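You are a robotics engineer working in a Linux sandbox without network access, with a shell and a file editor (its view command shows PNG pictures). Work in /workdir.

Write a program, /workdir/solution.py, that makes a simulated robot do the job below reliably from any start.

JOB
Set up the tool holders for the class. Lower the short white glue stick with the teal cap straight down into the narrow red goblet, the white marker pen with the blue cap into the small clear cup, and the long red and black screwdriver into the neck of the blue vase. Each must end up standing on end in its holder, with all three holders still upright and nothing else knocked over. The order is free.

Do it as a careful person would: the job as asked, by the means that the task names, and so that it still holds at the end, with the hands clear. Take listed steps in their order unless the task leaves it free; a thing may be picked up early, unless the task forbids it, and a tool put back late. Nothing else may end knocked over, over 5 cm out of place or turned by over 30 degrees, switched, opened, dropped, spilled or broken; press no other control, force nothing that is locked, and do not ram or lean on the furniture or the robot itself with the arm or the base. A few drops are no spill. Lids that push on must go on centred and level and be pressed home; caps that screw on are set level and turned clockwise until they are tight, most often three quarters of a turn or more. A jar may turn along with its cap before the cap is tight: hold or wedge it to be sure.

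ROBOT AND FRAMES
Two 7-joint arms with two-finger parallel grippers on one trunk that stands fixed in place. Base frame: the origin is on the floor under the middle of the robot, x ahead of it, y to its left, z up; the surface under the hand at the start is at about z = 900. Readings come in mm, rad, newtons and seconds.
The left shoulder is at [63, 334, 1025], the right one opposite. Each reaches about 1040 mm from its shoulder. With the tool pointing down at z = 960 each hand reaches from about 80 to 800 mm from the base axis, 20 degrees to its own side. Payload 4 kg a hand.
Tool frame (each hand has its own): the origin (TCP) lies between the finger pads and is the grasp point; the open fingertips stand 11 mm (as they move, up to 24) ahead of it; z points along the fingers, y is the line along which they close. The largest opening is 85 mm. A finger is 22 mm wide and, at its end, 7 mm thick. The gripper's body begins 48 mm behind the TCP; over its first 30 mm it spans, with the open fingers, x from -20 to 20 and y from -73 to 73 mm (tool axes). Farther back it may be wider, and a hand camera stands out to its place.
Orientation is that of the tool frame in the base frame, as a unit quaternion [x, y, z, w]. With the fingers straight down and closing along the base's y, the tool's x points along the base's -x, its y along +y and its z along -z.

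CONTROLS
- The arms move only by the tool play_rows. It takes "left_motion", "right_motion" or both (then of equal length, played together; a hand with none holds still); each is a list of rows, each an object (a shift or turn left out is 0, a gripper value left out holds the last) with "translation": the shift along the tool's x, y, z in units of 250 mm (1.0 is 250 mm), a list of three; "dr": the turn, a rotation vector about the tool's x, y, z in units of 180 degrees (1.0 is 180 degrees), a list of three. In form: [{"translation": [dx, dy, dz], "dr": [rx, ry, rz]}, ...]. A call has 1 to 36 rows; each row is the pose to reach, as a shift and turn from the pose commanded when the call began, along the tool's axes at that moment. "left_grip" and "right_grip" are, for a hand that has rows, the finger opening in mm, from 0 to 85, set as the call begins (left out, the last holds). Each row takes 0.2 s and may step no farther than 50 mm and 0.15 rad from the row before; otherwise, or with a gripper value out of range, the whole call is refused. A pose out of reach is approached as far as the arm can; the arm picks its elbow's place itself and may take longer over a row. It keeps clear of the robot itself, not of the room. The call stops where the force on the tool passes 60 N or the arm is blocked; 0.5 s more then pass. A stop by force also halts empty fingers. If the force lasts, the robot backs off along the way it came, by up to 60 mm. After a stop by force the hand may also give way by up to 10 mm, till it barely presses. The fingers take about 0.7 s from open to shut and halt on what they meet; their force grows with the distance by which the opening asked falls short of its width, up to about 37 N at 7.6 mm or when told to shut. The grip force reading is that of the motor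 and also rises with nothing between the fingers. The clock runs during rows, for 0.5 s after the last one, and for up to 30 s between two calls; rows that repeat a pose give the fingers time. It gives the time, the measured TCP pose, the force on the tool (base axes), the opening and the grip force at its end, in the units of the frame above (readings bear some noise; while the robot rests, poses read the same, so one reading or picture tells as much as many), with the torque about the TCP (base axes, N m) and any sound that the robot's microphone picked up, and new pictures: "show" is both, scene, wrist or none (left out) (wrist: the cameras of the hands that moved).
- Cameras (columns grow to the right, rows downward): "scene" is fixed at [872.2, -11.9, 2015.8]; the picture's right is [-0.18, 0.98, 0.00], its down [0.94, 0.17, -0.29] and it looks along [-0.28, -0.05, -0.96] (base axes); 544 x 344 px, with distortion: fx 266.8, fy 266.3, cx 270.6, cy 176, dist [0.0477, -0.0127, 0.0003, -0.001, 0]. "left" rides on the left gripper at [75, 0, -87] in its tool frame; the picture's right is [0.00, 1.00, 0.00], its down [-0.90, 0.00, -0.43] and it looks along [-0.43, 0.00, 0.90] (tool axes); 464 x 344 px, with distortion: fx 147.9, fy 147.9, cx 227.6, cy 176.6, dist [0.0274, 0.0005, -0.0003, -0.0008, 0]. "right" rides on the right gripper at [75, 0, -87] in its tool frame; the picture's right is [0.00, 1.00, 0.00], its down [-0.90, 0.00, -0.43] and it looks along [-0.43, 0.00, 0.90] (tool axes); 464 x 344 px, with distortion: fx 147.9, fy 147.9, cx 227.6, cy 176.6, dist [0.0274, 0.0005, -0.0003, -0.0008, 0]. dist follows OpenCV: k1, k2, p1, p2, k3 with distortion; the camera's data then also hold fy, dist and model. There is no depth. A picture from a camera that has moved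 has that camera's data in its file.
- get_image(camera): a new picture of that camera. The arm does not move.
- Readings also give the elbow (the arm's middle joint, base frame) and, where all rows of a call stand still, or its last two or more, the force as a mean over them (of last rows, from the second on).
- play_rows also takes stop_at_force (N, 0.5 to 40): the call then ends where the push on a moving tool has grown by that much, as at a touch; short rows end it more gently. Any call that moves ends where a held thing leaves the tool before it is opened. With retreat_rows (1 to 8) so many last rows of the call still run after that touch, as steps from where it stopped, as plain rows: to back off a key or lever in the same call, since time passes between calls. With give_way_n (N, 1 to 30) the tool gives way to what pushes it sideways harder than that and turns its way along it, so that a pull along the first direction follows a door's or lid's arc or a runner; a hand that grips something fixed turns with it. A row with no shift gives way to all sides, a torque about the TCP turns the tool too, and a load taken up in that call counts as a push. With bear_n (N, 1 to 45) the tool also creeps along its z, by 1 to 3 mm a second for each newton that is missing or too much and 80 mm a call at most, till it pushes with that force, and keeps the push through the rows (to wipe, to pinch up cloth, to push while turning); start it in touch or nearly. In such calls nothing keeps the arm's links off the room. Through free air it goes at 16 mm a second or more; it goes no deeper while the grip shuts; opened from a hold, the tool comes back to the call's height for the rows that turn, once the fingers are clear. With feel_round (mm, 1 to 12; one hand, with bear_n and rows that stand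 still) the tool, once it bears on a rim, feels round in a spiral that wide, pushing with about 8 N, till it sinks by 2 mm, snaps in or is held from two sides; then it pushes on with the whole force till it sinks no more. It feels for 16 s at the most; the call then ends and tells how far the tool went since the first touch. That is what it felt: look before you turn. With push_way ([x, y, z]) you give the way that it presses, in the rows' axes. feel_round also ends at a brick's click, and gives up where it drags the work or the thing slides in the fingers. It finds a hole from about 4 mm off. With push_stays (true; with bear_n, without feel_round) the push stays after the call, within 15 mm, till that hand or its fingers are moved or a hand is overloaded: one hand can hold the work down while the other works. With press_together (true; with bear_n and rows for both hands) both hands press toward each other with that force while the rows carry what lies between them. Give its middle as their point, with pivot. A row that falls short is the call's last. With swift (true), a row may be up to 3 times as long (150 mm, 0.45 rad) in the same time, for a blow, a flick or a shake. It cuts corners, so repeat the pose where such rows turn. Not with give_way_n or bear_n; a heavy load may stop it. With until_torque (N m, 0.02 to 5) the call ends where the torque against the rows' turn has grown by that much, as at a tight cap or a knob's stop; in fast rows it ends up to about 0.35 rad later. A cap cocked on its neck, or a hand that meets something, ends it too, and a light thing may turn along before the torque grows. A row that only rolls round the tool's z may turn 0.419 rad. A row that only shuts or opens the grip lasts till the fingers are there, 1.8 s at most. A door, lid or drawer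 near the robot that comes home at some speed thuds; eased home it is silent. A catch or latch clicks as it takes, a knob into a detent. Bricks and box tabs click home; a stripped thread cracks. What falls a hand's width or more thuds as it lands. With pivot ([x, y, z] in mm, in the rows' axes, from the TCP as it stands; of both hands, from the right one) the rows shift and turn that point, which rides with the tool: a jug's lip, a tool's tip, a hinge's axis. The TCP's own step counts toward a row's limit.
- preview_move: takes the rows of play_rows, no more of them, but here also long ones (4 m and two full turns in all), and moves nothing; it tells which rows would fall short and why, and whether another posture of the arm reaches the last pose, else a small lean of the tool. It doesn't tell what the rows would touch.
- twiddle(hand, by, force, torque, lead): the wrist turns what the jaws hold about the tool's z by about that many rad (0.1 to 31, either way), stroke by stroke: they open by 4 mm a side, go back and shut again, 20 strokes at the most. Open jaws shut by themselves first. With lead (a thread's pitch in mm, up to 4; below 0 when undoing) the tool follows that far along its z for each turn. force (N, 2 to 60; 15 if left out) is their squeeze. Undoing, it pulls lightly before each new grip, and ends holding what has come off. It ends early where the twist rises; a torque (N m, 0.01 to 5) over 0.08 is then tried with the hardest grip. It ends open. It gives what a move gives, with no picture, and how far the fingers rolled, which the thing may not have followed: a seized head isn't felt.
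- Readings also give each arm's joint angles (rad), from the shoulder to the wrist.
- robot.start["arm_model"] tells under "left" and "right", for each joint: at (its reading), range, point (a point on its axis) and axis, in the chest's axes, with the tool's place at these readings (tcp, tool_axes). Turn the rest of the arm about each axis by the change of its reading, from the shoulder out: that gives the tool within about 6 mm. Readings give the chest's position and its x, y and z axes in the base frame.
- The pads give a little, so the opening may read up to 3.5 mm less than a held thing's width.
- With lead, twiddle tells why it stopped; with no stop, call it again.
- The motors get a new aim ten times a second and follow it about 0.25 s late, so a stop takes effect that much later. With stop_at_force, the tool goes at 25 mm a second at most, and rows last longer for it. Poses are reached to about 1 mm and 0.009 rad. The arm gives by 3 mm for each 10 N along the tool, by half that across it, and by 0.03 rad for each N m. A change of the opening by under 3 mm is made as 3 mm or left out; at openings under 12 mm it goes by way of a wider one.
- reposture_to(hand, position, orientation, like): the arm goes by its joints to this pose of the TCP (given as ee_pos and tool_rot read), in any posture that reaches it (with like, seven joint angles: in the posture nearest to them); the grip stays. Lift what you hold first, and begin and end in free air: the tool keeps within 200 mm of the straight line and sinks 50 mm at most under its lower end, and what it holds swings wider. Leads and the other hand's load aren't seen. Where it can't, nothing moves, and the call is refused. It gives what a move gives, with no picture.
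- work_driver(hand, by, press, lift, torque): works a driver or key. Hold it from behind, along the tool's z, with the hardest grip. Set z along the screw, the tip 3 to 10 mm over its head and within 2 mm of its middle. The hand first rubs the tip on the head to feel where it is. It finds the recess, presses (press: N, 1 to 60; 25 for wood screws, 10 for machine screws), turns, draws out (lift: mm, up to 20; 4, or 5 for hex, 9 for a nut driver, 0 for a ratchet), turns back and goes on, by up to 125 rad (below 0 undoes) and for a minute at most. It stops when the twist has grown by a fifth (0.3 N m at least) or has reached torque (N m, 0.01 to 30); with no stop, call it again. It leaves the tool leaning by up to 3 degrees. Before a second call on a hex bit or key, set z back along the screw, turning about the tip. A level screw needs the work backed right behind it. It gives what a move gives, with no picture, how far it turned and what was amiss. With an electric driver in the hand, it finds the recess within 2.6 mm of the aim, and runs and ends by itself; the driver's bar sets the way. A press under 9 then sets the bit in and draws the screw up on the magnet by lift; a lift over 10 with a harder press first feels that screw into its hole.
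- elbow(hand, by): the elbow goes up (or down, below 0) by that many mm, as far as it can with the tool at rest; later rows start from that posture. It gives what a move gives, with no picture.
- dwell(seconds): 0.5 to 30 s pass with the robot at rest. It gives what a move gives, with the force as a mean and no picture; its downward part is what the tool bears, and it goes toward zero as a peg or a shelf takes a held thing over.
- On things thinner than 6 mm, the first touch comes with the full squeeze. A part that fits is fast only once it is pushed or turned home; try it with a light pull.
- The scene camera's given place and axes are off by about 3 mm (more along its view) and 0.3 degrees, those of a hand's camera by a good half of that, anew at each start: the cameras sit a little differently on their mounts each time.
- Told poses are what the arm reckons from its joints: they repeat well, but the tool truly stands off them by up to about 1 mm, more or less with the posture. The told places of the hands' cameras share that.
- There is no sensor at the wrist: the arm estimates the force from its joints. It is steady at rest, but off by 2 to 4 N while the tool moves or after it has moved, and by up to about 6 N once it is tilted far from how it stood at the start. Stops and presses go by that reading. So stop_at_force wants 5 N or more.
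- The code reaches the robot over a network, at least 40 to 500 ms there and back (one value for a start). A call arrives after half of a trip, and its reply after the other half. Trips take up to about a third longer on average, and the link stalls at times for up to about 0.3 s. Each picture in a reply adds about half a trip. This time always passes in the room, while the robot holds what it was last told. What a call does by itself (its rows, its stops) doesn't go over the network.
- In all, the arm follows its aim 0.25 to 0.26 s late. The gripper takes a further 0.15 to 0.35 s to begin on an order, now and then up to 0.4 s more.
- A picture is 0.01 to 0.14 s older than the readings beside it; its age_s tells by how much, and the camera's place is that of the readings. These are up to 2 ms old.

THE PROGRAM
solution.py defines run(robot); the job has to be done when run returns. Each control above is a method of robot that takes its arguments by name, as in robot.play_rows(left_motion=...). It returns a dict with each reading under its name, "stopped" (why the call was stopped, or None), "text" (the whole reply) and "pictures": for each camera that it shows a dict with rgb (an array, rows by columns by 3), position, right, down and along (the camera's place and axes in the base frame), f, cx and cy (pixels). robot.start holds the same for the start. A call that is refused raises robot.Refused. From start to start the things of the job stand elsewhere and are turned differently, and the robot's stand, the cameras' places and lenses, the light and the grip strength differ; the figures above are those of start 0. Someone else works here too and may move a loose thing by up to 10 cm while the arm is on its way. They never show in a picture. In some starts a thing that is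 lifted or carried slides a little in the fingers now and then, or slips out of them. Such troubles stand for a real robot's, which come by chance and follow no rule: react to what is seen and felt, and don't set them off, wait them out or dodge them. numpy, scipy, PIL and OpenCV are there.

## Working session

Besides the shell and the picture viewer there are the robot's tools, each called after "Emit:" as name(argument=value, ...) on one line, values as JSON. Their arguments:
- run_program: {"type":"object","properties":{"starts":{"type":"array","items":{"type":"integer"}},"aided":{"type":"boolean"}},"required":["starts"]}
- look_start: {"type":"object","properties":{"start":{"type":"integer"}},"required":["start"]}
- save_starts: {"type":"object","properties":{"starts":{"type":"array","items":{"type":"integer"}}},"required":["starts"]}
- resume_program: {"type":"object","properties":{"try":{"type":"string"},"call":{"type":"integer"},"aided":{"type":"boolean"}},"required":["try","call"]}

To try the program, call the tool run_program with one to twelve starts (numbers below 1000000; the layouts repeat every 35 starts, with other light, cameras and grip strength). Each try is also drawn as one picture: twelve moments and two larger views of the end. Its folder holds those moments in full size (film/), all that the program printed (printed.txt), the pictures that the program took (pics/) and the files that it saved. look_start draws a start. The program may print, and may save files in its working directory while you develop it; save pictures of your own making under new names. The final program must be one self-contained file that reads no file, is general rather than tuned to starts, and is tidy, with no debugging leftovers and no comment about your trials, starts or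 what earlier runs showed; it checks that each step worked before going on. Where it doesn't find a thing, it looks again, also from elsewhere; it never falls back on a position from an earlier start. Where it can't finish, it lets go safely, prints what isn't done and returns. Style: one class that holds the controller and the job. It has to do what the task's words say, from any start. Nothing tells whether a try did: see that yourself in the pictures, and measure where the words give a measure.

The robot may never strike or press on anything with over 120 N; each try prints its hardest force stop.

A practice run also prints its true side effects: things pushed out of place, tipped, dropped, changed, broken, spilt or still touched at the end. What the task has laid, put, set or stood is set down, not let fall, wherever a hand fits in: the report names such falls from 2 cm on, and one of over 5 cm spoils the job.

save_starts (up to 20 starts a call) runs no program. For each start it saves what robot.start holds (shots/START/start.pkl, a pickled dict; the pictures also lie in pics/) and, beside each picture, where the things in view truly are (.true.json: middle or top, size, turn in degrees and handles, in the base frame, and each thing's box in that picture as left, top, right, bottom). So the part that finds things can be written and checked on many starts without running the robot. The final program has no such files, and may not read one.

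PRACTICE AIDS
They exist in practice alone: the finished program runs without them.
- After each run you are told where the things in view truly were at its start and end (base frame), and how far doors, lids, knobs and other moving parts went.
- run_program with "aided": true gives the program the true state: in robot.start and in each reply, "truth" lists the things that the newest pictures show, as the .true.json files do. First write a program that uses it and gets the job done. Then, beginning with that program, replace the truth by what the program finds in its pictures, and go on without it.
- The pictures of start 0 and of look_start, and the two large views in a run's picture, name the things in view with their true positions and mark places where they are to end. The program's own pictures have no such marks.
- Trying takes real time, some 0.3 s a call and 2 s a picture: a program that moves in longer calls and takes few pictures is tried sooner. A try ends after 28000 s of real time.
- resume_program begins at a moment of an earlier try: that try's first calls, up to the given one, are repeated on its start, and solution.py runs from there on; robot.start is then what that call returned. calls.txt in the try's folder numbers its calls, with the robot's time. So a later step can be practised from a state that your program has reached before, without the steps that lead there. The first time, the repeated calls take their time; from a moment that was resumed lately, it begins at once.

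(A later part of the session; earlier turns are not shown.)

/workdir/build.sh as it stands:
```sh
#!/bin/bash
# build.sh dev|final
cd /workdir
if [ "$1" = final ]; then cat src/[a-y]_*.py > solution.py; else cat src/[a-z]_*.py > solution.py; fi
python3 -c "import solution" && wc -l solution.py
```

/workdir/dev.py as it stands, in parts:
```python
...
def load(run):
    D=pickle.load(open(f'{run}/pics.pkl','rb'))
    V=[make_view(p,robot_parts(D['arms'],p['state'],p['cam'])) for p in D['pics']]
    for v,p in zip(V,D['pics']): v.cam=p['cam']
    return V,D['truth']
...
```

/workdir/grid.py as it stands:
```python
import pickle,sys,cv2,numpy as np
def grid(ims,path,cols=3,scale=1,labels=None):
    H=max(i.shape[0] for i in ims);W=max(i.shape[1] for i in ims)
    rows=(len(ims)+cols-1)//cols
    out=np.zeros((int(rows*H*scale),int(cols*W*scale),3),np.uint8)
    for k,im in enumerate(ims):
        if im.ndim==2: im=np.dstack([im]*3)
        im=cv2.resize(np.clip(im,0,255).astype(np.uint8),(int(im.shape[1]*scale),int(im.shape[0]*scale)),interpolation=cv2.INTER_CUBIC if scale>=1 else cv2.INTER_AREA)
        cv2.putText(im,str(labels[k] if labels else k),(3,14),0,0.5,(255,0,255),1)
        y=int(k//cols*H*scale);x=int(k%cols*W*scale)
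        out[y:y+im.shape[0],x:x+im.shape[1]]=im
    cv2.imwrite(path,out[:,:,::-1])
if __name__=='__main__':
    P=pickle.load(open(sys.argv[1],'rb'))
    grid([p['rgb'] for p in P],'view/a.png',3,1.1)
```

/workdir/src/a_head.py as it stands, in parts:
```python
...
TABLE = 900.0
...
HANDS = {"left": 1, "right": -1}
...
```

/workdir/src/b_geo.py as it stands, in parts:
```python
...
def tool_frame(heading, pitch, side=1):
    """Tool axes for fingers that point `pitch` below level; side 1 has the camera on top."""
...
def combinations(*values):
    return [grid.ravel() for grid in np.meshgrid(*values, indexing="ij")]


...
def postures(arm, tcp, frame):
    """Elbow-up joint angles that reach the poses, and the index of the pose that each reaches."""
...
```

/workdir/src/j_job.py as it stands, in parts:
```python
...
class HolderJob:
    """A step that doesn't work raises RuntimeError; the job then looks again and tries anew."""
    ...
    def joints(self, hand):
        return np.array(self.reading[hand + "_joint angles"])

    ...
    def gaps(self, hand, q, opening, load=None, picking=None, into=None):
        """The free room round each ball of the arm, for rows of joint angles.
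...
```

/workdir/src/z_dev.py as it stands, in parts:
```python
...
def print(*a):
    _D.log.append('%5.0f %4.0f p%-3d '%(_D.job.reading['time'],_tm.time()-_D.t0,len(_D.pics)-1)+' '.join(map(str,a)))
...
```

```bash
cd /workdir && cat src/j_job.py
```

```text
# ---------------------------------------------------------------- the controller and the job

class HolderJob:
    """A step that doesn't work raises RuntimeError; the job then looks again and tries anew."""

    def __init__(self, robot):
        self.robot = robot
        self.reading = robot.start
        chest = np.array(robot.start["chest position"])
        self.arms = {hand: make_arm(robot.start["arm_model"][hand], chest) for hand in HANDS}
        self.random = np.random.default_rng(0)
        self.hand = None     # the hand at work; the other one is parked
        self.load = None     # what it holds: name, grip, and the pose it was taken from
        self.poses = {}      # the things that rest on the bench or in a holder
        self.field = None    # distances from everything else that stands on the bench
        self.bare = None     # how far the bare bench reaches round each place

    # ------------------------------------------------------------ readings and plain moves

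    def joints(self, hand):
        return np.array(self.reading[hand + "_joint angles"])

    def opening(self, hand):
        return self.reading[hand + "_width"]

    def tool(self):
        return (np.array(self.reading[self.hand + "_ee_pos"]),
                Rotation.from_quat(self.reading[self.hand + "_tool_rot"]).as_matrix())

    def load_pose(self):
        tcp, frame = self.tool()
        return tcp + frame @ self.load.grip[0], frame @ self.load.grip[1]

    def command(self, control, **arguments):
        """Runs a control of the robot, checks that the load is still held, and tells why it stopped."""
        try:
            self.reading = getattr(self.robot, control)(**arguments)
        except self.robot.Refused as refusal:
            raise RuntimeError(f"a move was refused: {refusal}") from None
        if self.load and self.opening(self.hand) < 10:
            name = self.load.name
            self.poses[name], self.load = self.load_pose(), None
            raise RuntimeError(f"the {name} slipped out of the fingers")
        return self.reading["stopped"]

    def set_fingers(self, opening):
        self.command("play_rows", **{self.hand + "_motion": [{}] * 3, self.hand + "_grip": float(min(opening, 85))})

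    def slide(self, tcp, frame, step=15.0, **options):
        """Moves the tool along a straight line, `step` mm a row, and tells why it stopped."""
        start, axes = self.tool()
        shift, turn = (tcp - start) @ axes, Rotation.from_matrix(axes.T @ frame).as_rotvec()
        count = int(np.clip(max(np.linalg.norm(shift) / step, np.linalg.norm(turn) / 0.06) + 2, 2, 35))
        parts = np.r_[np.sin(np.arange(1, count + 1) / count * np.pi / 2) ** 2, 1]
        rows = [{"translation": (part * shift / 250).tolist(), "dr": (part * turn / np.pi).tolist()} for part in parts]
        return self.command("play_rows", **{self.hand + "_motion": rows}, **options)

    def lift(self, height):
        tcp, frame = self.tool()
        self.slide(tcp + height * UP, frame)

    # ------------------------------------------------------------ keeping clear

    def gaps(self, hand, q, opening, load=None, picking=None, into=None):
        """The free room round each ball of the arm, for rows of joint angles.

        `picking` names a thing that the fingers may touch, `into` the holder (or the bench) that
        the load may touch; with either, the fingers may come down to the bench.
        """
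        fingers = finger_balls(opening)
        carried = load_balls(load.name, load.grip) if load else np.zeros((0, 4))
        middles, radii = arm_balls(self.arms[hand], q, np.vstack([hand_balls(opening), fingers, carried]))
        first_carried = len(radii) - len(carried)
        first_finger = first_carried - len(fingers)
        room = middles[..., 2] - TABLE
        if self.field is None:
            room -= 160
        else:
            if picking or into:
                room[:, first_finger:] = np.inf
            room = np.minimum(room, look_up(self.field, middles))
        for name, pose in self.poses.items():
            if not (load and name == load.name):
                end = first_finger if name == picking else first_carried if name == into else None
                room[:, :end] = np.minimum(room[:, :end], distance_to(name, pose, middles[:, :end]))
        other = next(name for name in HANDS if name != hand)
        others, sizes = arm_balls(self.arms[other], self.joints(other), np.vstack([hand_balls(85), [0, 0, -15, 55]]))
        room = np.minimum(room, (cdist(middles.reshape(-1, 3), others[0]) - sizes).min(1).reshape(room.shape))
        trunk = np.interp(middles[..., 2], [1430, 1530], [35, 140])
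        room = np.minimum(room, np.linalg.norm(middles[..., :2], axis=2) - trunk)
        room[:, first_finger:] += LEAST_GAP - 2
        return room - radii

    @staticmethod
    def crowding(gaps):
        return 0.6 * np.exp(-np.maximum(gaps, -40) / 20).sum(-1)

    def strain(self, hand, q):
        """A cost for joints near their ends, a stretched arm and a low elbow."""
        arm = self.arms[hand]
        spare = np.minimum(q - arm.limits[0], arm.limits[1] - q)
        return (1.5 * np.exp(-spare / 0.15).sum(1) + 3 * np.exp(-(q[:, 3] - 0.3) / 0.15)
                + 1.5 * forward(arm, q)[3][:, 3, 2] ** 2)

    def travel(self, goal):
        """Brings the arm by its joints to a posture, along the best of many clear ways."""
        hand, arm, start = self.hand, self.arms[self.hand], self.joints(self.hand)
        if abs(goal - start).max() < 0.01:
            return
        ends = np.array([start, goal])
        tcp, frame, _, _ = forward(arm, ends)
        thirds = np.linspace(start, goal, 4)[1:3]
        vias = [thirds] + [settle(arm, ends, tcp + height * UP, frame, 8)[0] for height in (40, 90, 160)]
        part = np.linspace(0, 1, int(8 + 10 * abs(goal - start).max()))[:, None]

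        def judge(vias):
            ways = np.array([[start, *pair, goal] for pair in vias])
            q = (ways[:, :-1, None] * (1 - part) + ways[:, 1:, None] * part).reshape(-1, 7)
            gaps = self.gaps(hand, q, self.opening(hand), self.load).reshape(len(ways), 3 * len(part), -1)
            needed = np.minimum(np.minimum(gaps[0, 0], gaps[0, -1]) - 2, 2 * LEAST_GAP)
            lacking = np.maximum(needed - gaps, 0).max((1, 2))
            steps = np.linalg.norm(np.diff(forward(arm, q)[0].reshape(len(ways), -1, 3), axis=1), axis=2)
            return lacking, (abs(np.diff(ways, axis=1)).max(2).sum(1) + 0.5 * lacking + 5 * (lacking > 0)
                             + (steps * (1 + 4 * self.crowding(gaps[:, 1:]))).sum(1) / 300)

        for spread in (0.15, 0.3, 0.15, 0.6, 0.3, 0.15, 0.6, 0.3, 0.1, None):
            lacking, cost = judge(vias)
            best = cost.argmin()
            if spread is None or (lacking[best] == 0 and (best == 0 or len(vias) > 4)):
                break
            kept = np.array(vias)[np.argsort(cost)[:4]]
            noise = self.random.normal(size=(20, 4, 1, 7)) + 0.5 * self.random.normal(size=(20, 4, 2, 7))
            vias = [*kept, *np.clip(kept + spread * noise, arm.limits[0] + 0.08, arm.limits[1] - 0.08).reshape(-1, 2, 7)]
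        if lacking[best] > 0:
            raise RuntimeError("there is no clear way for the arm")
        way = [start, goal] if vias[best] is thirds else [start, *vias[best], goal]
        for here, there in zip(way, way[1:]):
            for q in np.linspace(here, there, 2 + int(abs(there - here).max() / 0.7))[1:]:
                tcp, frame, _, _ = forward(arm, q)
                stopped = self.command("reposture_to", hand=hand, position=tcp[0].tolist(), like=q.tolist(),
                                       orientation=Rotation.from_matrix(frame[0]).as_quat().tolist())
                if stopped:
                    raise RuntimeError(f"the arm was stopped on its way: {stopped}")

    def reach_any(self, tcp, frame, cost, then=None):
        """Goes to the best of these poses in free air, with a view to going on to the posture `then`."""
        hand = self.hand
        q, index = postures(self.arms[hand], tcp, frame)
        if len(q):
            gaps = self.gaps(hand, q, self.opening(hand), self.load)
            total = cost[index] + 2 * self.crowding(gaps) + 0.5 * self.strain(hand, q)
            for posture in [self.joints(hand)] + ([] if then is None else [then]):
                total += 0.4 * np.linalg.norm(q - posture, axis=1)
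            total[gaps.min(1) < 2.5 * LEAST_GAP] = np.inf
            if np.isfinite(total.min()):
                self.travel(q[total.argmin()])
                return True
        return False

    def park(self):
        x, heading = combinations([220, 250], np.radians([0, 45, -45, 90, -90]))
        tcp = np.stack(np.broadcast_arrays(x, 360 * HANDS[self.hand], TABLE + 310), 1)
        if not self.reach_any(tcp, tool_frame(heading, np.pi / 2), x / 100 + 0.3 * abs(heading)):
            raise RuntimeError("there is no room to park the arm")

    def use(self, hand):
        if self.hand not in (None, hand):
            self.park()
        self.hand = hand

    # ------------------------------------------------------------ looking

    def snap(self, camera):
        picture = self.robot.get_image(camera=camera)["pictures"][camera]
        return make_view(picture, robot_parts(self.arms, self.reading, camera))

    def past_load(self, view):
        return without(view, thing_parts(self.load.name, self.load_pose(), 4)) if self.load else view

    def survey(self):
        """Sweeps the hand cameras over the bench, finds the things and maps what else stands there."""
        views = [make_view(picture, robot_parts(self.arms, self.reading, camera))
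                 for camera, picture in self.robot.start["pictures"].items()]
        for hand in HANDS:
            self.hand = hand
            self.park()
        self.hand = None
        views.append(self.snap("scene"))
        self.find_all(views)
        low, high = self.sector(views[-1])
        sweep = []
        headings = np.arange(low - 0.15, high + 0.25, 0.125)
        for hand, side in HANDS.items():
            own = headings[headings * side > -0.07][::side]
            if len(own) < 3:
                continue
            self.use(hand)
            stations = [(heading, 450, 290 + 40 * (i % 2), 24) for i, heading in enumerate(own)]
            stations += [(heading, 390 + 50 * (i % 2), 250, 54) for i, heading in enumerate(own[::-2])]
            for heading, distance, height, pitch in stations:
                turn, dip = combinations(np.radians([0, 15, -15, 30, -30, 45, -45]), np.radians([0, 12, 24]))
                tcp = np.tile(level(heading) * distance + UP * (TABLE + height), (len(turn), 1))
                if self.reach_any(tcp, tool_frame(heading + turn, np.radians(pitch) + dip), 3 * abs(turn) + 4 * dip):
                    sweep.append(self.snap(hand))
        self.find_all(views + sweep)
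        low, high = self.sector(views[-1])
        points = standing_points(sweep)
        for name, pose in self.poses.items():
            points = points[distance_to(name, pose, points) > 22]
        cells = map_cells()
        distance = np.linalg.norm(cells[..., :2], axis=2)
        unseen = (distance > 650) & (abs(heading_of(cells) - (low + high) / 2) > (high - low) / 2 + 0.5)
        farthest = max([900] + [np.linalg.norm(middle_of(*item)[:2]) for item in self.poses.items()])
        self.field = distance_field(points, unseen | (distance > farthest + 150))
        self.bare = bare_bench(views + sweep)

    def find_all(self, views):
        fits = {name: find_resting(name, views) for name in SHAPES}
        self.poses = {name: found[0].pose for name, found in fits.items() if found and found[0].score > 0.35}

    def sector(self, scene):
        """The headings between which the things stand, or about where the scene camera looks."""
        aim = heading_of(scene.eye + scene.matrix[2] * (TABLE - scene.eye[2]) / scene.matrix[2, 2])
        headings = [heading_of(middle_of(*item)) for item in self.poses.items()] + [aim - 0.45, aim + 0.45]
        return np.clip([min(headings), max(headings)], aim - 0.85, aim + 0.85)

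    def look_at(self, target, earlier=(), distance=210, then=None):
        """A view of a place from the hand camera, from another side than the earlier views."""
        heading, rise, far, roll, aside = combinations(
            np.radians(np.arange(0, 360, 20)), np.radians([35, 50, 65, 80]), [1, 1.3, 1.8],
            np.radians(np.arange(0, 360, 45)), [0.4, -0.4] if self.load else [0])
        sight = tool_frame(heading, rise)
        eye = target - sight[:, :, 2] * (distance * far)[:, None]
        frame = sight @ Rotation.from_euler("ZXY", np.stack([roll, aside, 0.12 + 0 * roll], 1)).as_matrix()
        cost = 2.5 * (far - 1) + 1.5 * abs(rise - 1.05)
        line = eye[:, None] + (target - eye)[:, None] * np.linspace(0, 0.8, 14)[:, None]
        cost += 4 * (look_up(self.field, line).min(1) < 15)
        for view in earlier:
            cost += 4 * np.exp((unit(eye - target) @ unit(view.eye - target) - 1) / 0.06)
        if not self.reach_any(eye - frame @ CAMERA, frame, cost, then):
            raise RuntimeError("the hand camera can't be brought to look there")
        return self.snap(self.hand)

    def past_others(self, name, view):
        """The view without what the other things of the job hide of this one."""
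        def depth(thing):
            return np.linalg.norm(middle_of(thing, self.poses[thing]) - view.eye)

        return without(view, [part for other, pose in self.poses.items() if other != "cup" and depth(other) < depth(name)
                              for part in thing_parts(other, pose, 2)])

    def spot(self, name, views, within):
        """Updates the pose of a resting thing from the views; tells whether it was found."""
        views = [self.past_others(name, view) for view in views]
        pose = self.poses[name]
        fits = [fit_resting(name, pose, views)] if min(point_at(pose, [0, length_of(name)])[:, 2]) < TABLE + 40 else []
        if not fits or fits[0].score < 0.62:
            fits += find_resting(name, views, middle_of(name, pose), within, 3)
        best = max(fits, key=lambda fit: fit.score * min(fit.sighted / 0.5, 1), default=None)
        if best is None or best.score < 0.42 or best.sighted < 0.3:
            return False
        self.poses[name] = best.pose
        return True

    def locate(self, name, then=None):
        """Measures a resting thing from close by, from two sides; if it has gone, looks farther."""
        views = []
        for attempt in range(6):
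            middle = middle_of(name, self.poses[name])
            middle[2] = min(middle[2], TABLE + 80)
            views.append(self.past_load(self.look_at(middle, views, 210 if attempt < 2 else 280, then)))
            if attempt == 2:
                views.insert(-1, self.past_load(self.snap("scene")))
            if self.spot(name, views[-2 if attempt < 2 else 1:], 180 if attempt < 2 else 450) and attempt:
                if np.linalg.norm((middle_of(name, self.poses[name]) - middle)[:2]) < 8:
                    return
        raise RuntimeError(f"the {name} wasn't found")

    def measure_grip(self):
        """Finds how the load lies in the fingers now; gives the view."""
        view, (tcp, frame) = self.snap(self.hand), self.tool()
        fit = fit_held(self.load.name, self.load_pose(), view, tcp, frame)
        if fit.score > 0.25:
            self.load.grip = (fit.pose[0] - tcp) @ frame, fit.pose[1] @ frame
        return view

    # ------------------------------------------------------------ planning

    def stances(self, hand, tcp, frame, rise, opening, **contact):
        """The ways to come straight down by `rise` to these poses: pose index, posture on top, cost."""
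        arm = self.arms[hand]
        q, index = postures(arm, tcp, frame) if len(tcp) else ([], None)
        if not len(q):
            return np.zeros(0, int), np.zeros((0, 7)), np.zeros(0)
        top = q
        for part in (1 / 3, 2 / 3, 1):
            top, reached = settle(arm, top, tcp[index] + part * rise * UP, frame[index], 3)
        gaps = np.minimum(*(self.gaps(hand, posture, opening, **contact) for posture in (q, top)))
        cost = self.crowding(gaps) + np.maximum(self.strain(hand, q), self.strain(hand, top))
        cost += 2 * np.maximum(abs(top - q).max(1) - 0.5, 0)
        good = reached & (gaps.min(1) > LEAST_GAP) & (top[:, 3] > 0.3)
        return index[good], top[good], cost[good]

    def pick_stance(self, hand, name, pose, hold, slant, near=None):
        """The best way to take the thing at s = hold, its axis slanting so from the fingers."""
        axis = np.array([np.sin(slant), 0, np.cos(slant)])
        width = 2 * radius_at(name, hold + np.array([-11, 0, 11])).max()
        tcp, frame = tool_poses((12 * UP - hold * axis, axis), pose)
        height = np.minimum(*(fingertip_height(tcp, frame, opening) for opening in (width, width + SPARE_OPENING)))
        tcp = tcp + frame[:, :, 2] * (np.maximum(2 - height, 0) / np.minimum(frame[:, 2, 2], -0.1))[:, None]
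        overlap = point_at(pose, hold)[2] - TABLE - 2 - abs(frame[:, 2, 1]) * (width + SPARE_OPENING + 14) / 2
        tcp, frame = tcp[overlap > 4], frame[overlap > 4]
        index, top, cost = self.stances(hand, tcp, frame, PICK_RISE, width + SPARE_OPENING, picking=name)
        return self.best_stance(hand, tcp[index], frame[index], top, cost + 2 * abs(frame[index, 2, 1]), near, width)

    def put_stance(self, hand, load, goal, near=None):
        """The best way to bring the load down to a goal."""
        tcp, frame = tool_poses(load.grip, goal.pose)
        clear = fingertip_height(tcp, frame, load.width + RELEASE) > 0
        tcp, frame = tcp[clear], frame[clear]
        index, top, cost = self.stances(hand, tcp, frame, goal.rise, load.width + RELEASE, load=load, into=goal.into)
        return self.best_stance(hand, tcp[index], frame[index], top, cost, near, load.width)

    def best_stance(self, hand, tcp, frame, top, cost, near, width):
        if not len(cost):
            return None
        cost = cost + 0.25 * np.linalg.norm(top - (self.joints(hand) if near is None else near), axis=1)
        best = cost.argmin()
        return Record(tcp=tcp[best], frame=frame[best], top=top[best], cost=cost[best], width=width)

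    def plan(self, name, pose, goals, hands=HANDS):
        """The best hand, grip and goal for moving the thing from a pose to one of the goals."""
        plans = []
        for hand, hold, slant in product(hands, SHAPES[name].holds, np.radians(np.arange(0, 360, 10))):
            pick = self.pick_stance(hand, name, pose, hold, slant)
            if pick is None:
                continue
            load = Record(name=name, grip=((pose[0] - pick.tcp) @ pick.frame, pose[1] @ pick.frame), width=pick.width)
            free_end = load.grip[1] * np.sign(length_of(name) / 2 - hold)
            unseen = max(free_end @ unit(12 * UP - CAMERA), 0) ** 2 + (free_end[0] < -0.1)
            for goal in goals:
                put = self.put_stance(hand, load, goal, pick.top)
                if put:
                    plans.append(Record(hand=hand, hold=hold, slant=slant, pick=pick, put=put, goal=goal,
                                        cost=pick.cost + put.cost + goal.cost + 0.7 * unseen))
        return min(plans, key=lambda plan: plan.cost, default=None)

    def bench_goal(self, name, middle, axis, cost=0.0):
        """The goal of setting the thing down on the bench with its middle over this place."""
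        height = 0 if axis[2] > 0.9 else lying_pose(name)[0]
        foot = np.append((middle - axis * length_of(name) / 2)[:2], TABLE + height)
        return Record(pose=(foot, axis), into="bench", rise=PICK_RISE, cost=cost)

    def holder_goals(self, name, holder, depth):
        bottom = np.append(self.poses[holder][0][:2], TABLE + depth)
        poses = [(bottom, UP), (bottom + length_of(name) * UP, -UP)][:len(SHAPES[name].holds)]
        return [Record(pose=pose, into=holder, rise=length_of(holder) - depth + 30, cost=1.0 * i)
                for i, pose in enumerate(poses)]

    def free_places(self, name, count=5):
        """Places on the bare bench, clear of everything, near the thing."""
        cells = map_cells().reshape(-1, 3)
        room = np.minimum(self.bare.ravel(), self.field[..., 0].ravel())
        for other, pose in self.poses.items():
            if other != name:
                room = np.minimum(room, distance_to(other, pose, cells + 40 * UP) - 20)
        start = middle_of(name, self.load_pose() if self.load else self.poses[name])
        reach = np.min([np.linalg.norm(cells - arm.shoulder, axis=1) for arm in self.arms.values()], 0)
        worth = np.minimum(room, length_of(name) / 2 + 25) - 0.05 * np.linalg.norm(cells - start, axis=1)
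        worth[(room < length_of(name) / 2) | (reach > 780) | (reach < 280)] = -np.inf
        places = []
        while len(places) < count and np.isfinite(worth.max()):
            places.append(cells[worth.argmax()])
            worth[np.linalg.norm(cells - places[-1], axis=1) < 80] = -np.inf
        return places

    def plan_turning(self, name, goals):
        """A plan that lays the thing down so that it can then be taken to one of the goals."""
        slope, pose = lying_pose(name)[1], self.poses[name]
        axes = level(np.radians(np.arange(0, 360, 45))) * np.cos(slope) + UP * np.sin(slope)
        for place in self.free_places(name):
            stops = []
            for axis in axes:
                stop = self.bench_goal(name, place, axis)
                self.poses[name] = stop.pose
                onward = self.plan(name, stop.pose, goals)
                self.poses[name] = pose
                if onward:
                    stop.cost = onward.cost
                    stops.append(stop)
            plan = self.plan(name, pose, stops)
            if plan:
                return plan
        raise RuntimeError(f"there is no way to take the {name} and bring it to its place")

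    # ------------------------------------------------------------ handling

    def pick(self, name, plan):
        """Takes the thing as planned and lifts it."""
        stance, pose = plan.pick, self.poses[name]
        self.travel(stance.top)
        if not self.spot(name, [self.snap(self.hand)], 150) or moved(name, pose, self.poses[name]) > 8:
            raise RuntimeError(f"the {name} isn't where it was")
        self.poses[name] = pose
        self.set_fingers(stance.width + SPARE_OPENING)
        stopped = (self.slide(stance.tcp + 30 * UP, stance.frame)
                   or self.slide(stance.tcp, stance.frame, 5, stop_at_force=9))
        if np.linalg.norm(self.tool()[0] - stance.tcp) > 4:
            self.lift(PICK_RISE)
            raise RuntimeError(f"the fingers didn't get to the {name}: {stopped}")
        self.set_fingers(0)
        width = self.opening(self.hand)
        if not stance.width - 9 < width < stance.width + 6:
            self.let_go(stance.width + SPARE_OPENING)
            raise RuntimeError(f"the fingers didn't close on the {name}")
        tcp, frame = self.tool()
        self.load = Record(name=name, grip=((pose[0] - tcp) @ frame, pose[1] @ frame), width=width,
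                           origin=self.poses.pop(name))
        self.lift(PICK_RISE)
        self.measure_grip()

    def aim(self, pose):
        """The tool pose, turned least from the present one, that gives the load this pose."""
        _, frame = self.tool()
        frame = Rotation.align_vectors([pose[1]], [frame @ self.load.grip[1]])[0].as_matrix() @ frame
        return pose[0] - frame @ self.load.grip[0], frame

    def put(self, goal):
        """Lowers the load straight down to the goal, watching how it lies in the fingers, and lets go."""
        name = self.load.name
        for _ in range(3):
            stance, grip = self.put_stance(self.hand, self.load, goal), self.load.grip
            if stance is None:
                raise RuntimeError(f"the {name} can't be brought to its place as it is held")
            self.travel(stance.top)
            self.measure_grip()
            if moved(name, grip, self.load.grip) < 8:
                break
        for height in (goal.rise - 18, min(goal.rise - 30, 35), 1):
            tcp, frame = self.aim(goal.pose)
            stopped = self.slide(tcp + height * UP, frame, 4, stop_at_force=8)
            if np.linalg.norm(self.tool()[0] - tcp - height * UP) > (15 if height == 1 else 5):
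                self.slide(tcp + goal.rise * UP, frame)
                raise RuntimeError(f"the {name} didn't go down: {stopped}")
            if height > 1:
                self.measure_grip()
        self.poses[name] = self.load_pose()
        self.let_go(self.opening(self.hand) + RELEASE)

    def let_go(self, opening):
        self.load = None
        self.set_fingers(opening)
        self.lift(PICK_RISE)
        self.set_fingers(85)

    def put_down_anywhere(self):
        """Sets the load down where it was taken from, or else on a free place."""
        name, origin = self.load.name, self.load.origin
        self.measure_grip()
        goals = [Record(pose=origin, into="bench", rise=PICK_RISE)]
        goals += [self.bench_goal(name, place, axis) for place in self.free_places(name)
                  for axes, _ in resting_axes(name) for axis in axes[::3] if axis[2] > -0.9]
        for goal in goals:
            if self.put_stance(self.hand, self.load, goal):
                return self.put(goal)
        raise RuntimeError(f"there is no place to set the {name} down")

    def nearest_hand(self, name):
        middle = middle_of(name, self.poses[name])
        return min(HANDS, key=lambda hand: np.linalg.norm(middle - self.arms[hand].shoulder) - 150 * (hand == self.hand))

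    def take(self, name, goals):
        """Takes the thing so that it can be brought to one of the goals; gives the plan."""
        for _ in range(3):
            plan = self.plan(name, self.poses[name], goals)
            self.use(plan.hand if plan else self.nearest_hand(name))
            self.locate(name, plan.pick.top if plan else None)
            plan = self.plan(name, self.poses[name], goals, [self.hand]) or self.plan(name, self.poses[name], goals)
            direct = plan is not None
            plan = plan or self.plan_turning(name, goals)
            self.use(plan.hand)
            self.pick(name, plan)
            if direct:
                return plan
            self.put(plan.goal)
        raise RuntimeError(f"the {name} couldn't be turned to suit the hand")

    # ------------------------------------------------------------ the job

    def stand_up(self, holder, place):
        """Stands a holder upright at its place."""
        shifts = [np.zeros(3), *(25 * level(np.radians(np.arange(0, 360, 90))))]
        goals = [self.bench_goal(holder, place + shift, UP, 0.02 * np.linalg.norm(shift)) for shift in shifts]
        self.put(self.take(holder, goals).goal)
        self.locate(holder)
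        if self.poses[holder][1][2] < 0.9:
            raise RuntimeError(f"the {holder} doesn't stand upright")

    def stow(self, name, holder, depth):
        goals = self.holder_goals(name, holder, depth)
        plan = self.take(name, goals)
        which = [goal is plan.goal for goal in goals].index(True)
        self.locate(holder, plan.put.top)
        if self.poses[holder][1][2] < 0.9:
            raise RuntimeError(f"the {holder} doesn't stand upright")
        self.put(self.holder_goals(name, holder, depth)[which])

    def is_stowed(self, name, holder, depth):
        """Looks whether the holder is upright with the tool standing in it."""
        views = []
        for _ in range(3):
            views.append(self.look_at(point_at(self.poses[holder], 0.8 * length_of(holder)), views, 240))
            if self.spot(holder, views, 150) and self.poses[holder][1][2] > 0.9:
                fit = fit_stowed(name, holder, self.poses[holder], depth, views)
                if fit.score > 0.4:
                    self.poses[name] = fit.pose
                    return True
        return False

    def run(self):
        self.survey()
        places = {name: middle_of(name, pose) for name, pose in self.poses.items()}
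        for name, holder, depth in PAIRS:
            for _ in range(2):
                try:
                    if self.load:
                        self.put_down_anywhere()
                    if self.poses[holder][1][2] < 0.9:
                        self.stand_up(holder, places[holder])
                    self.stow(name, holder, depth)
                    print("stowed", name, self.is_stowed(name, holder, depth))
                    break
                except RuntimeError as setback:
                    print(f"Setback with the {name}: {setback}")
        self.park()


def run(robot):
    HolderJob(robot).run()
```

```bash
cd /workdir && cat > t1.py <<'E'
exec(open('dev.py').read())
st=pickle.load(open('shots/1/start.pkl','rb'))
j=HolderJob(Record(start=st))
for hand in HANDS:
    x, heading = combinations([220, 250,300], np.radians([0, 45, -45, 90, -90]))
    tcp = np.stack(np.broadcast_arrays(x, 360 * HANDS[hand], TABLE + 310), 1)
    q,index=postures(j.arms[hand],tcp,tool_frame(heading,np.pi/2))
    print(hand,len(q),index, j.arms[hand].limits, j.arms[hand].shoulder,j.joints(hand))
    if len(q):
        g=j.gaps(hand,q,85)
        print(g.min(1).round(),g.argmin(1))
print(st['text'][:1500])
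E
python3 t1.py
```

```text
left 102 [ 0  0  0  0  0  0  0  1  1  1  1  1  1  2  2  2  2  2  2  2  3  3  3  3
  3  3  3  4  4  4  4  4  4  4  5  5  5  5  5  5  5  6  6  6  6  6  6  7
  7  7  7  7  7  7  8  8  8  8  8  8  8  9  9  9  9  9  9  9 10 10 10 10
 10 10 10 11 11 11 11 11 11 12 12 12 12 12 12 12 13 13 13 13 13 13 13 14
 14 14 14 14 14 14] [[-3.05433 -2.19911 -3.05433  0.03491 -3.05433 -2.04204 -3.05433]
 [ 3.05433  2.19911  3.05433  2.53073  3.05433  2.04204  3.05433]] [  59.9  330.  1024.8] [ 0.599  0.295 -0.175  0.866  0.054  1.984  2.398]
[-14. -15. -14. -18. -18. -18. -18. -14. -15. -14. -18. -18. -18. -14.
 -15. -14. -18. -18. -18. -18. -14. -15. -14. -18. -18. -18. -18. -14.
 -15. -14. -18. -18. -18. -18. -12. -13. -13. -18. -18. -17. -17. -12.
 -13. -13. -18. -18. -17. -12. -13. -13. -18. -18. -17. -17. -12. -13.
 -13. -18. -18. -17. -17. -12. -13. -13. -18. -18. -17. -17. -10. -11.
 -11. -17. -17. -16. -16. -10. -11. -11. -17. -17. -16. -10. -11. -11.
 -17. -17. -16. -16. -10. -11. -11. -17. -17. -16. -16. -10. -11. -11.
 -17. -17. -16. -16.] [0 0 0 0 0 0 0 0 0 0 0 0 0 0 0 0 0 0 0 0 0 0 0 0 0 0 0 0 0 0 0 0 0 0 0 0 0
 0 0 0 0 0 0 0 0 0 0 0 0 0 0 0 0 0 0 0 0 0 0 0 0 0 0 0 0 0 0 0 0 0 0 0 0 0
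 0 0 0 0 0 0 0 0 0 0 0 0 0 0 0 0 0 0 0 0 0 0 0 0 0 0 0 0]
right 87 [ 0  0  0  1  1  1  2  2  2  2  2  3  3  3  4  4  4  4  4  5  5  5  5  5
  5  5  6  6  6  6  6  6  6  7  7  7  7  7  7  8  8  8  8  8  8  8  9  9
  9  9  9  9  9 10 10 10 10 10 10 10 11 11 11 11 11 11 11 12 12 12 12 12
 12 13 13 13 13 13 13 13 14 14 14 14 14 14 14] [[-3.05433 -2.19911 -3.05433  0.03491 -3.05433 -2.04204 -3.05433]
 [ 3.05433  2.19911  3.05433  2.53073  3.05433  2.04204  3.05433]] [  59.9 -330.  1024.8] [ 0.625 -0.016  0.18   1.136  0.003  2.021  2.698]
[-14. -14. -15. -14. -14. -15. -14. -14. -15. -19. -19. -14. -14. -15.
 -14. -14. -15. -19. -19. -12. -13. -13. -17. -17. -18. -18. -12. -13.
 -13. -17. -17. -18. -18. -12. -13. -13. -17. -18. -18. -12. -13. -13.
 -17. -17. -18. -18. -12. -13. -13. -17. -17. -18. -18. -10. -11. -12.
 -16. -16. -17. -17. -10. -11. -12. -16. -16. -17. -17. -10. -11. -12.
 -16. -17. -17. -10. -11. -12. -16. -16. -17. -17. -10. -11. -12. -16.
 -16. -17. -17.] [0 0 0 0 0 0 0 0 0 0 0 0 0 0 0 0 0 0 0 0 0 0 0 0 0 0 0 0 0 0 0 0 0 0 0 0 0
 0 0 0 0 0 0 0 0 0 0 0 0 0 0 0 0 0 0 0 0 0 0 0 0 0 0 0 0 0 0 0 0 0 0 0 0 0
 0 0 0 0 0 0 0 0 0 0 0 0 0]
time: 0.0
left_ee_pos: [370.4, 66.5, 1244.8]
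left_tool_rot: [0.0, 1.0, 0.0, -0.001]
left_ft_force: [0.0, 0.0, 0.0]
left_torque: [0.0, 0.0, 0.0]
left_width: 85.2
left_grip_force: 0.2
left_joint angles: [0.599, 0.295, -0.175, 0.866, 0.054, 1.984, 2.398]
left_elbow: [164.1, 265.9, 1428.0]
right_ee_pos: [311.6, -209.9, 1272.7]
right_tool_rot: [0.0, 1.0, 0.0, 0.0]
right_ft_force: [0.0, 0.0, 0.0]
right_torque: [0.0, 0.0, 0.0]
right_width: 85.2
right_grip_force: 0.0
right_joint angles: [0.625, -0.016, 0.18, 1.136, 0.003, 2.021, 2.698]
right_elbow: [59.0, -336.9, 1446.1]
chest position: [-0.1, -0.0, 1024.8]
chest axes: [[1.0, -0.0002, 0.0], [0.0002, 1.0, 0.0], [0.0, 0.0, 1.0]]
```

```bash
cd /workdir && sed -i 's/            room -= 160/            room[:, 4:] -= 160/' src/j_job.py && grep -n "160" src/j_job.py && ./build.sh dev
```

```text
79:            room[:, 4:] -= 160
115:        vias = [thirds] + [settle(arm, ends, tcp + height * UP, frame, 8)[0] for height in (40, 90, 160)]
1290 solution.py
```

Emit:
run_program(starts=[1], aided=true)

```text
start 1: the program ran to its end; ended at 364 s after 203 calls; force stops 0; side effects: screwdriver on the floor; vase was pushed out of place; picture: runs/008_start1/film.png
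truly, at the start (base frame, mm): marker pen middle [541.0, -52.0, 909.0], turned -144.0 degrees; rinsing cup middle [416.0, 71.0, 943.0], turned -40.0 degrees; glue stick middle [690.0, -78.0, 948.0], turned -115.0 degrees; faceted goblet middle [784.0, -70.0, 961.0], turned -173.0 degrees; cross screwdriver middle [378.0, -206.0, 915.0], turned 142.0 degrees; fluted vase middle [307.0, -430.0, 977.0], turned 56.0 degrees; small toad figurine middle [497.0, 156.0, 909.0], turned 26.0 degrees; cracked printed ball middle [488.0, 195.0, 917.0], turned 109.0 degrees; large printer power switch middle [420.0, 267.0, 926.0], slid to 0.0 (shut 0.0, open 9.0); cracked beehive figurine middle [560.0, 100.0, 922.0], turned 52.0 degrees; toad figurine middle [564.0, 167.0, 920.0], turned -105.0 degrees; print button middle [382.0, 303.0, 924.0], slid to -0.0 (shut 0.0, open 2.0); gnome figurine middle [522.0, -205.0, 937.0], turned -105.0 degrees; owl figurine middle [518.0, -151.0, 930.0], turned -80.0 degrees; penguin figurine middle [519.0, -261.0, 927.0], turned -70.0 degrees; large printer heat button middle [382.0, 331.0, 924.0], slid to -0.0 (shut 0.0, open 2.0)
truly, at the end (base frame, mm): marker pen middle [418.0, 67.0, 972.0], turned 84.0 degrees; rinsing cup middle [416.0, 71.0, 943.0], turned -40.0 degrees; glue stick middle [690.0, -78.0, 948.0], turned -115.0 degrees; faceted goblet middle [784.0, -70.0, 961.0], turned -173.0 degrees; cross screwdriver middle [-1330.0, -662.0, 10.0], turned -27.0 degrees; fluted vase middle [346.0, -490.0, 977.0], turned 79.0 degrees; large printer heat button middle [382.0, 331.0, 924.0], slid to -0.0 (shut 0.0, open 2.0); model dial middle [390.0, 476.0, 936.0], turned to 0.0 degrees (shut -45.0, open 45.0); large printer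 power switch middle [420.0, 267.0, 926.0], slid to 0.0 (shut 0.0, open 9.0); gold build plate middle [524.0, 393.0, 982.0], turned -90.0 degrees; print bed middle [525.0, 393.0, 975.0], slid to 0.0 (shut 0.0, open 210.0); fox figurine middle [517.0, -321.0, 925.0], turned -100.0 degrees; chick figurine middle [522.0, -370.0, 920.0], turned -60.0 degrees; penguin figurine middle [519.0, -261.0, 927.0], turned -70.0 degrees; cracked printed ball middle [488.0, 195.0, 917.0], turned 109.0 degrees; gnome figurine middle [522.0, -205.0, 937.0], turned -105.0 degrees
truly, parts that move: large printer power switch slides from 0 (shut) to 9 (open) mm: 0 at the start, 0 to 0 on the way, 0 at the end; print button slides from 0 (shut) to 2 (open) mm: -0 at the start, -0 to -0 on the way, -0 at the end; large printer heat button slides from 0 (shut) to 2 (open) mm: -0 at the start, -0 to -0 on the way, -0 at the end; print bed slides from 0 (shut) to 210 (open) mm: 0 at the start, 0 to 0 on the way, 0 at the end; model dial turns from -45 (shut) to 45 (open) degrees: 0 at the start, 0 to 0 on the way, 0 at the end; print head slides from -110 (shut) to 115 (open) mm: 0 at the start, 0 to 0 on the way, 0 at the end; printer gantry slides from 0 (shut) to 130 (open) mm: -0 at the start, -0 to -0 on the way, -0 at the end; small spray bottle trigger turns from 0 (shut) to 20 (open) degrees: -0 at the start, -0 to -0 on the way, -0 at the end
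ow a turn about the tool's z of: [2.094, -6.109]"] [3.4, 0.3, 2.9] 31.6
  251  269 p42    !! play_rows None ["right joints allow a turn about the tool's z of: [1.92, -4.363]"] [3.0, 2.0, -2.0] 31.6
  253  270 p42    !! play_rows None ["right joints allow a turn about the tool's z of: [1.92, -4.363]"] [2.9, 2.0, -1.8] 85.2
  281  296 p48    !! play_rows None ["right joints allow a turn about the tool's z of: [6.283, -0.698]"] [1.4, 0.9, -0.2] 53.2
  283  297 p48    !! play_rows None ["right joints allow a turn about the tool's z of: [6.283, -1.92]"] [2.0, 0.5, 1.3] 53.2
  284  299 p48    !! play_rows None ["right joints allow a turn about the tool's z of: [6.283, -1.92]"] [2.2, 0.5, 2.9] 53.2
  287  301 p48    !! play_rows None ["right joints allow a turn about the tool's z of: [6.283, -1.92]"] [2.1, -0.1, 3.2] 33.6
  289  303 p48    !! play_rows stopped in row 6 (right hand): the held thing left the tool; the commanded pose is now the measured one ["right joints 
  290  303 p48  Setback with the screwdriver: the screwdriver slipped out of the fingers
  302  319 p51    !! play_rows None ["right joints allow a turn about the tool's z of: [6.283, -1.745]"] [2.0, 2.6, -0.4] 53.2
  304  320 p51    !! play_rows None ["right joints allow a turn about the tool's z of: [6.283, -1.745]"] [1.6, 2.1, 1.6] 53.2
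  306  321 p51    !! play_rows None ["right joints allow a turn about the tool's z of: [6.283, -1.745]"] [2.9, 0.7, 1.7] 53.2
  308  323 p51    !! play_rows None ["right joints allow a turn about the tool's z of: [6.283, -1.745]"] [3.3, 0.7, 1.9] 32.4
  310  325 p51    !! play_rows None ["right joints allow a turn about the tool's z of: [6.283, -1.745]"] [2.6, 2.2, -2.4] 32.4
  335  358 p58    !! play_rows None ["right joints allow a turn about the tool's z of: [6.283, -1.396]"] [-1.2, -1.7, 1.2] 31.9
  338  370 p59    !! play_rows None ["right joints allow a turn about the tool's z of: [6.283, -1.571]"] [0.8, -0.3, -0.7] 31.9
  345  375 p60    !! play_rows None ["right joints allow a turn about the tool's z of: [6.283, -1.396]"] [0.4, 0.7, -0.5] 31.9
  348  377 p60    !! play_rows None ["right joints allow a turn about the tool's z of: [6.283, -1.396]", 'heard: thud'] [0.4, 0.7, 0.2] 46.0
  350  379 p60    !! play_rows None ["right joints allow a turn about the tool's z of: [6.283, -1.396]", 'heard: thud, thud'] [1.4, -0.3, -2.0] 46.0
  352  381 p60    !! play_rows None ["right joints allow a turn about the tool's z of: [6.283, -1.396]"] [1.2, -0.3, -1.6] 84.8
```

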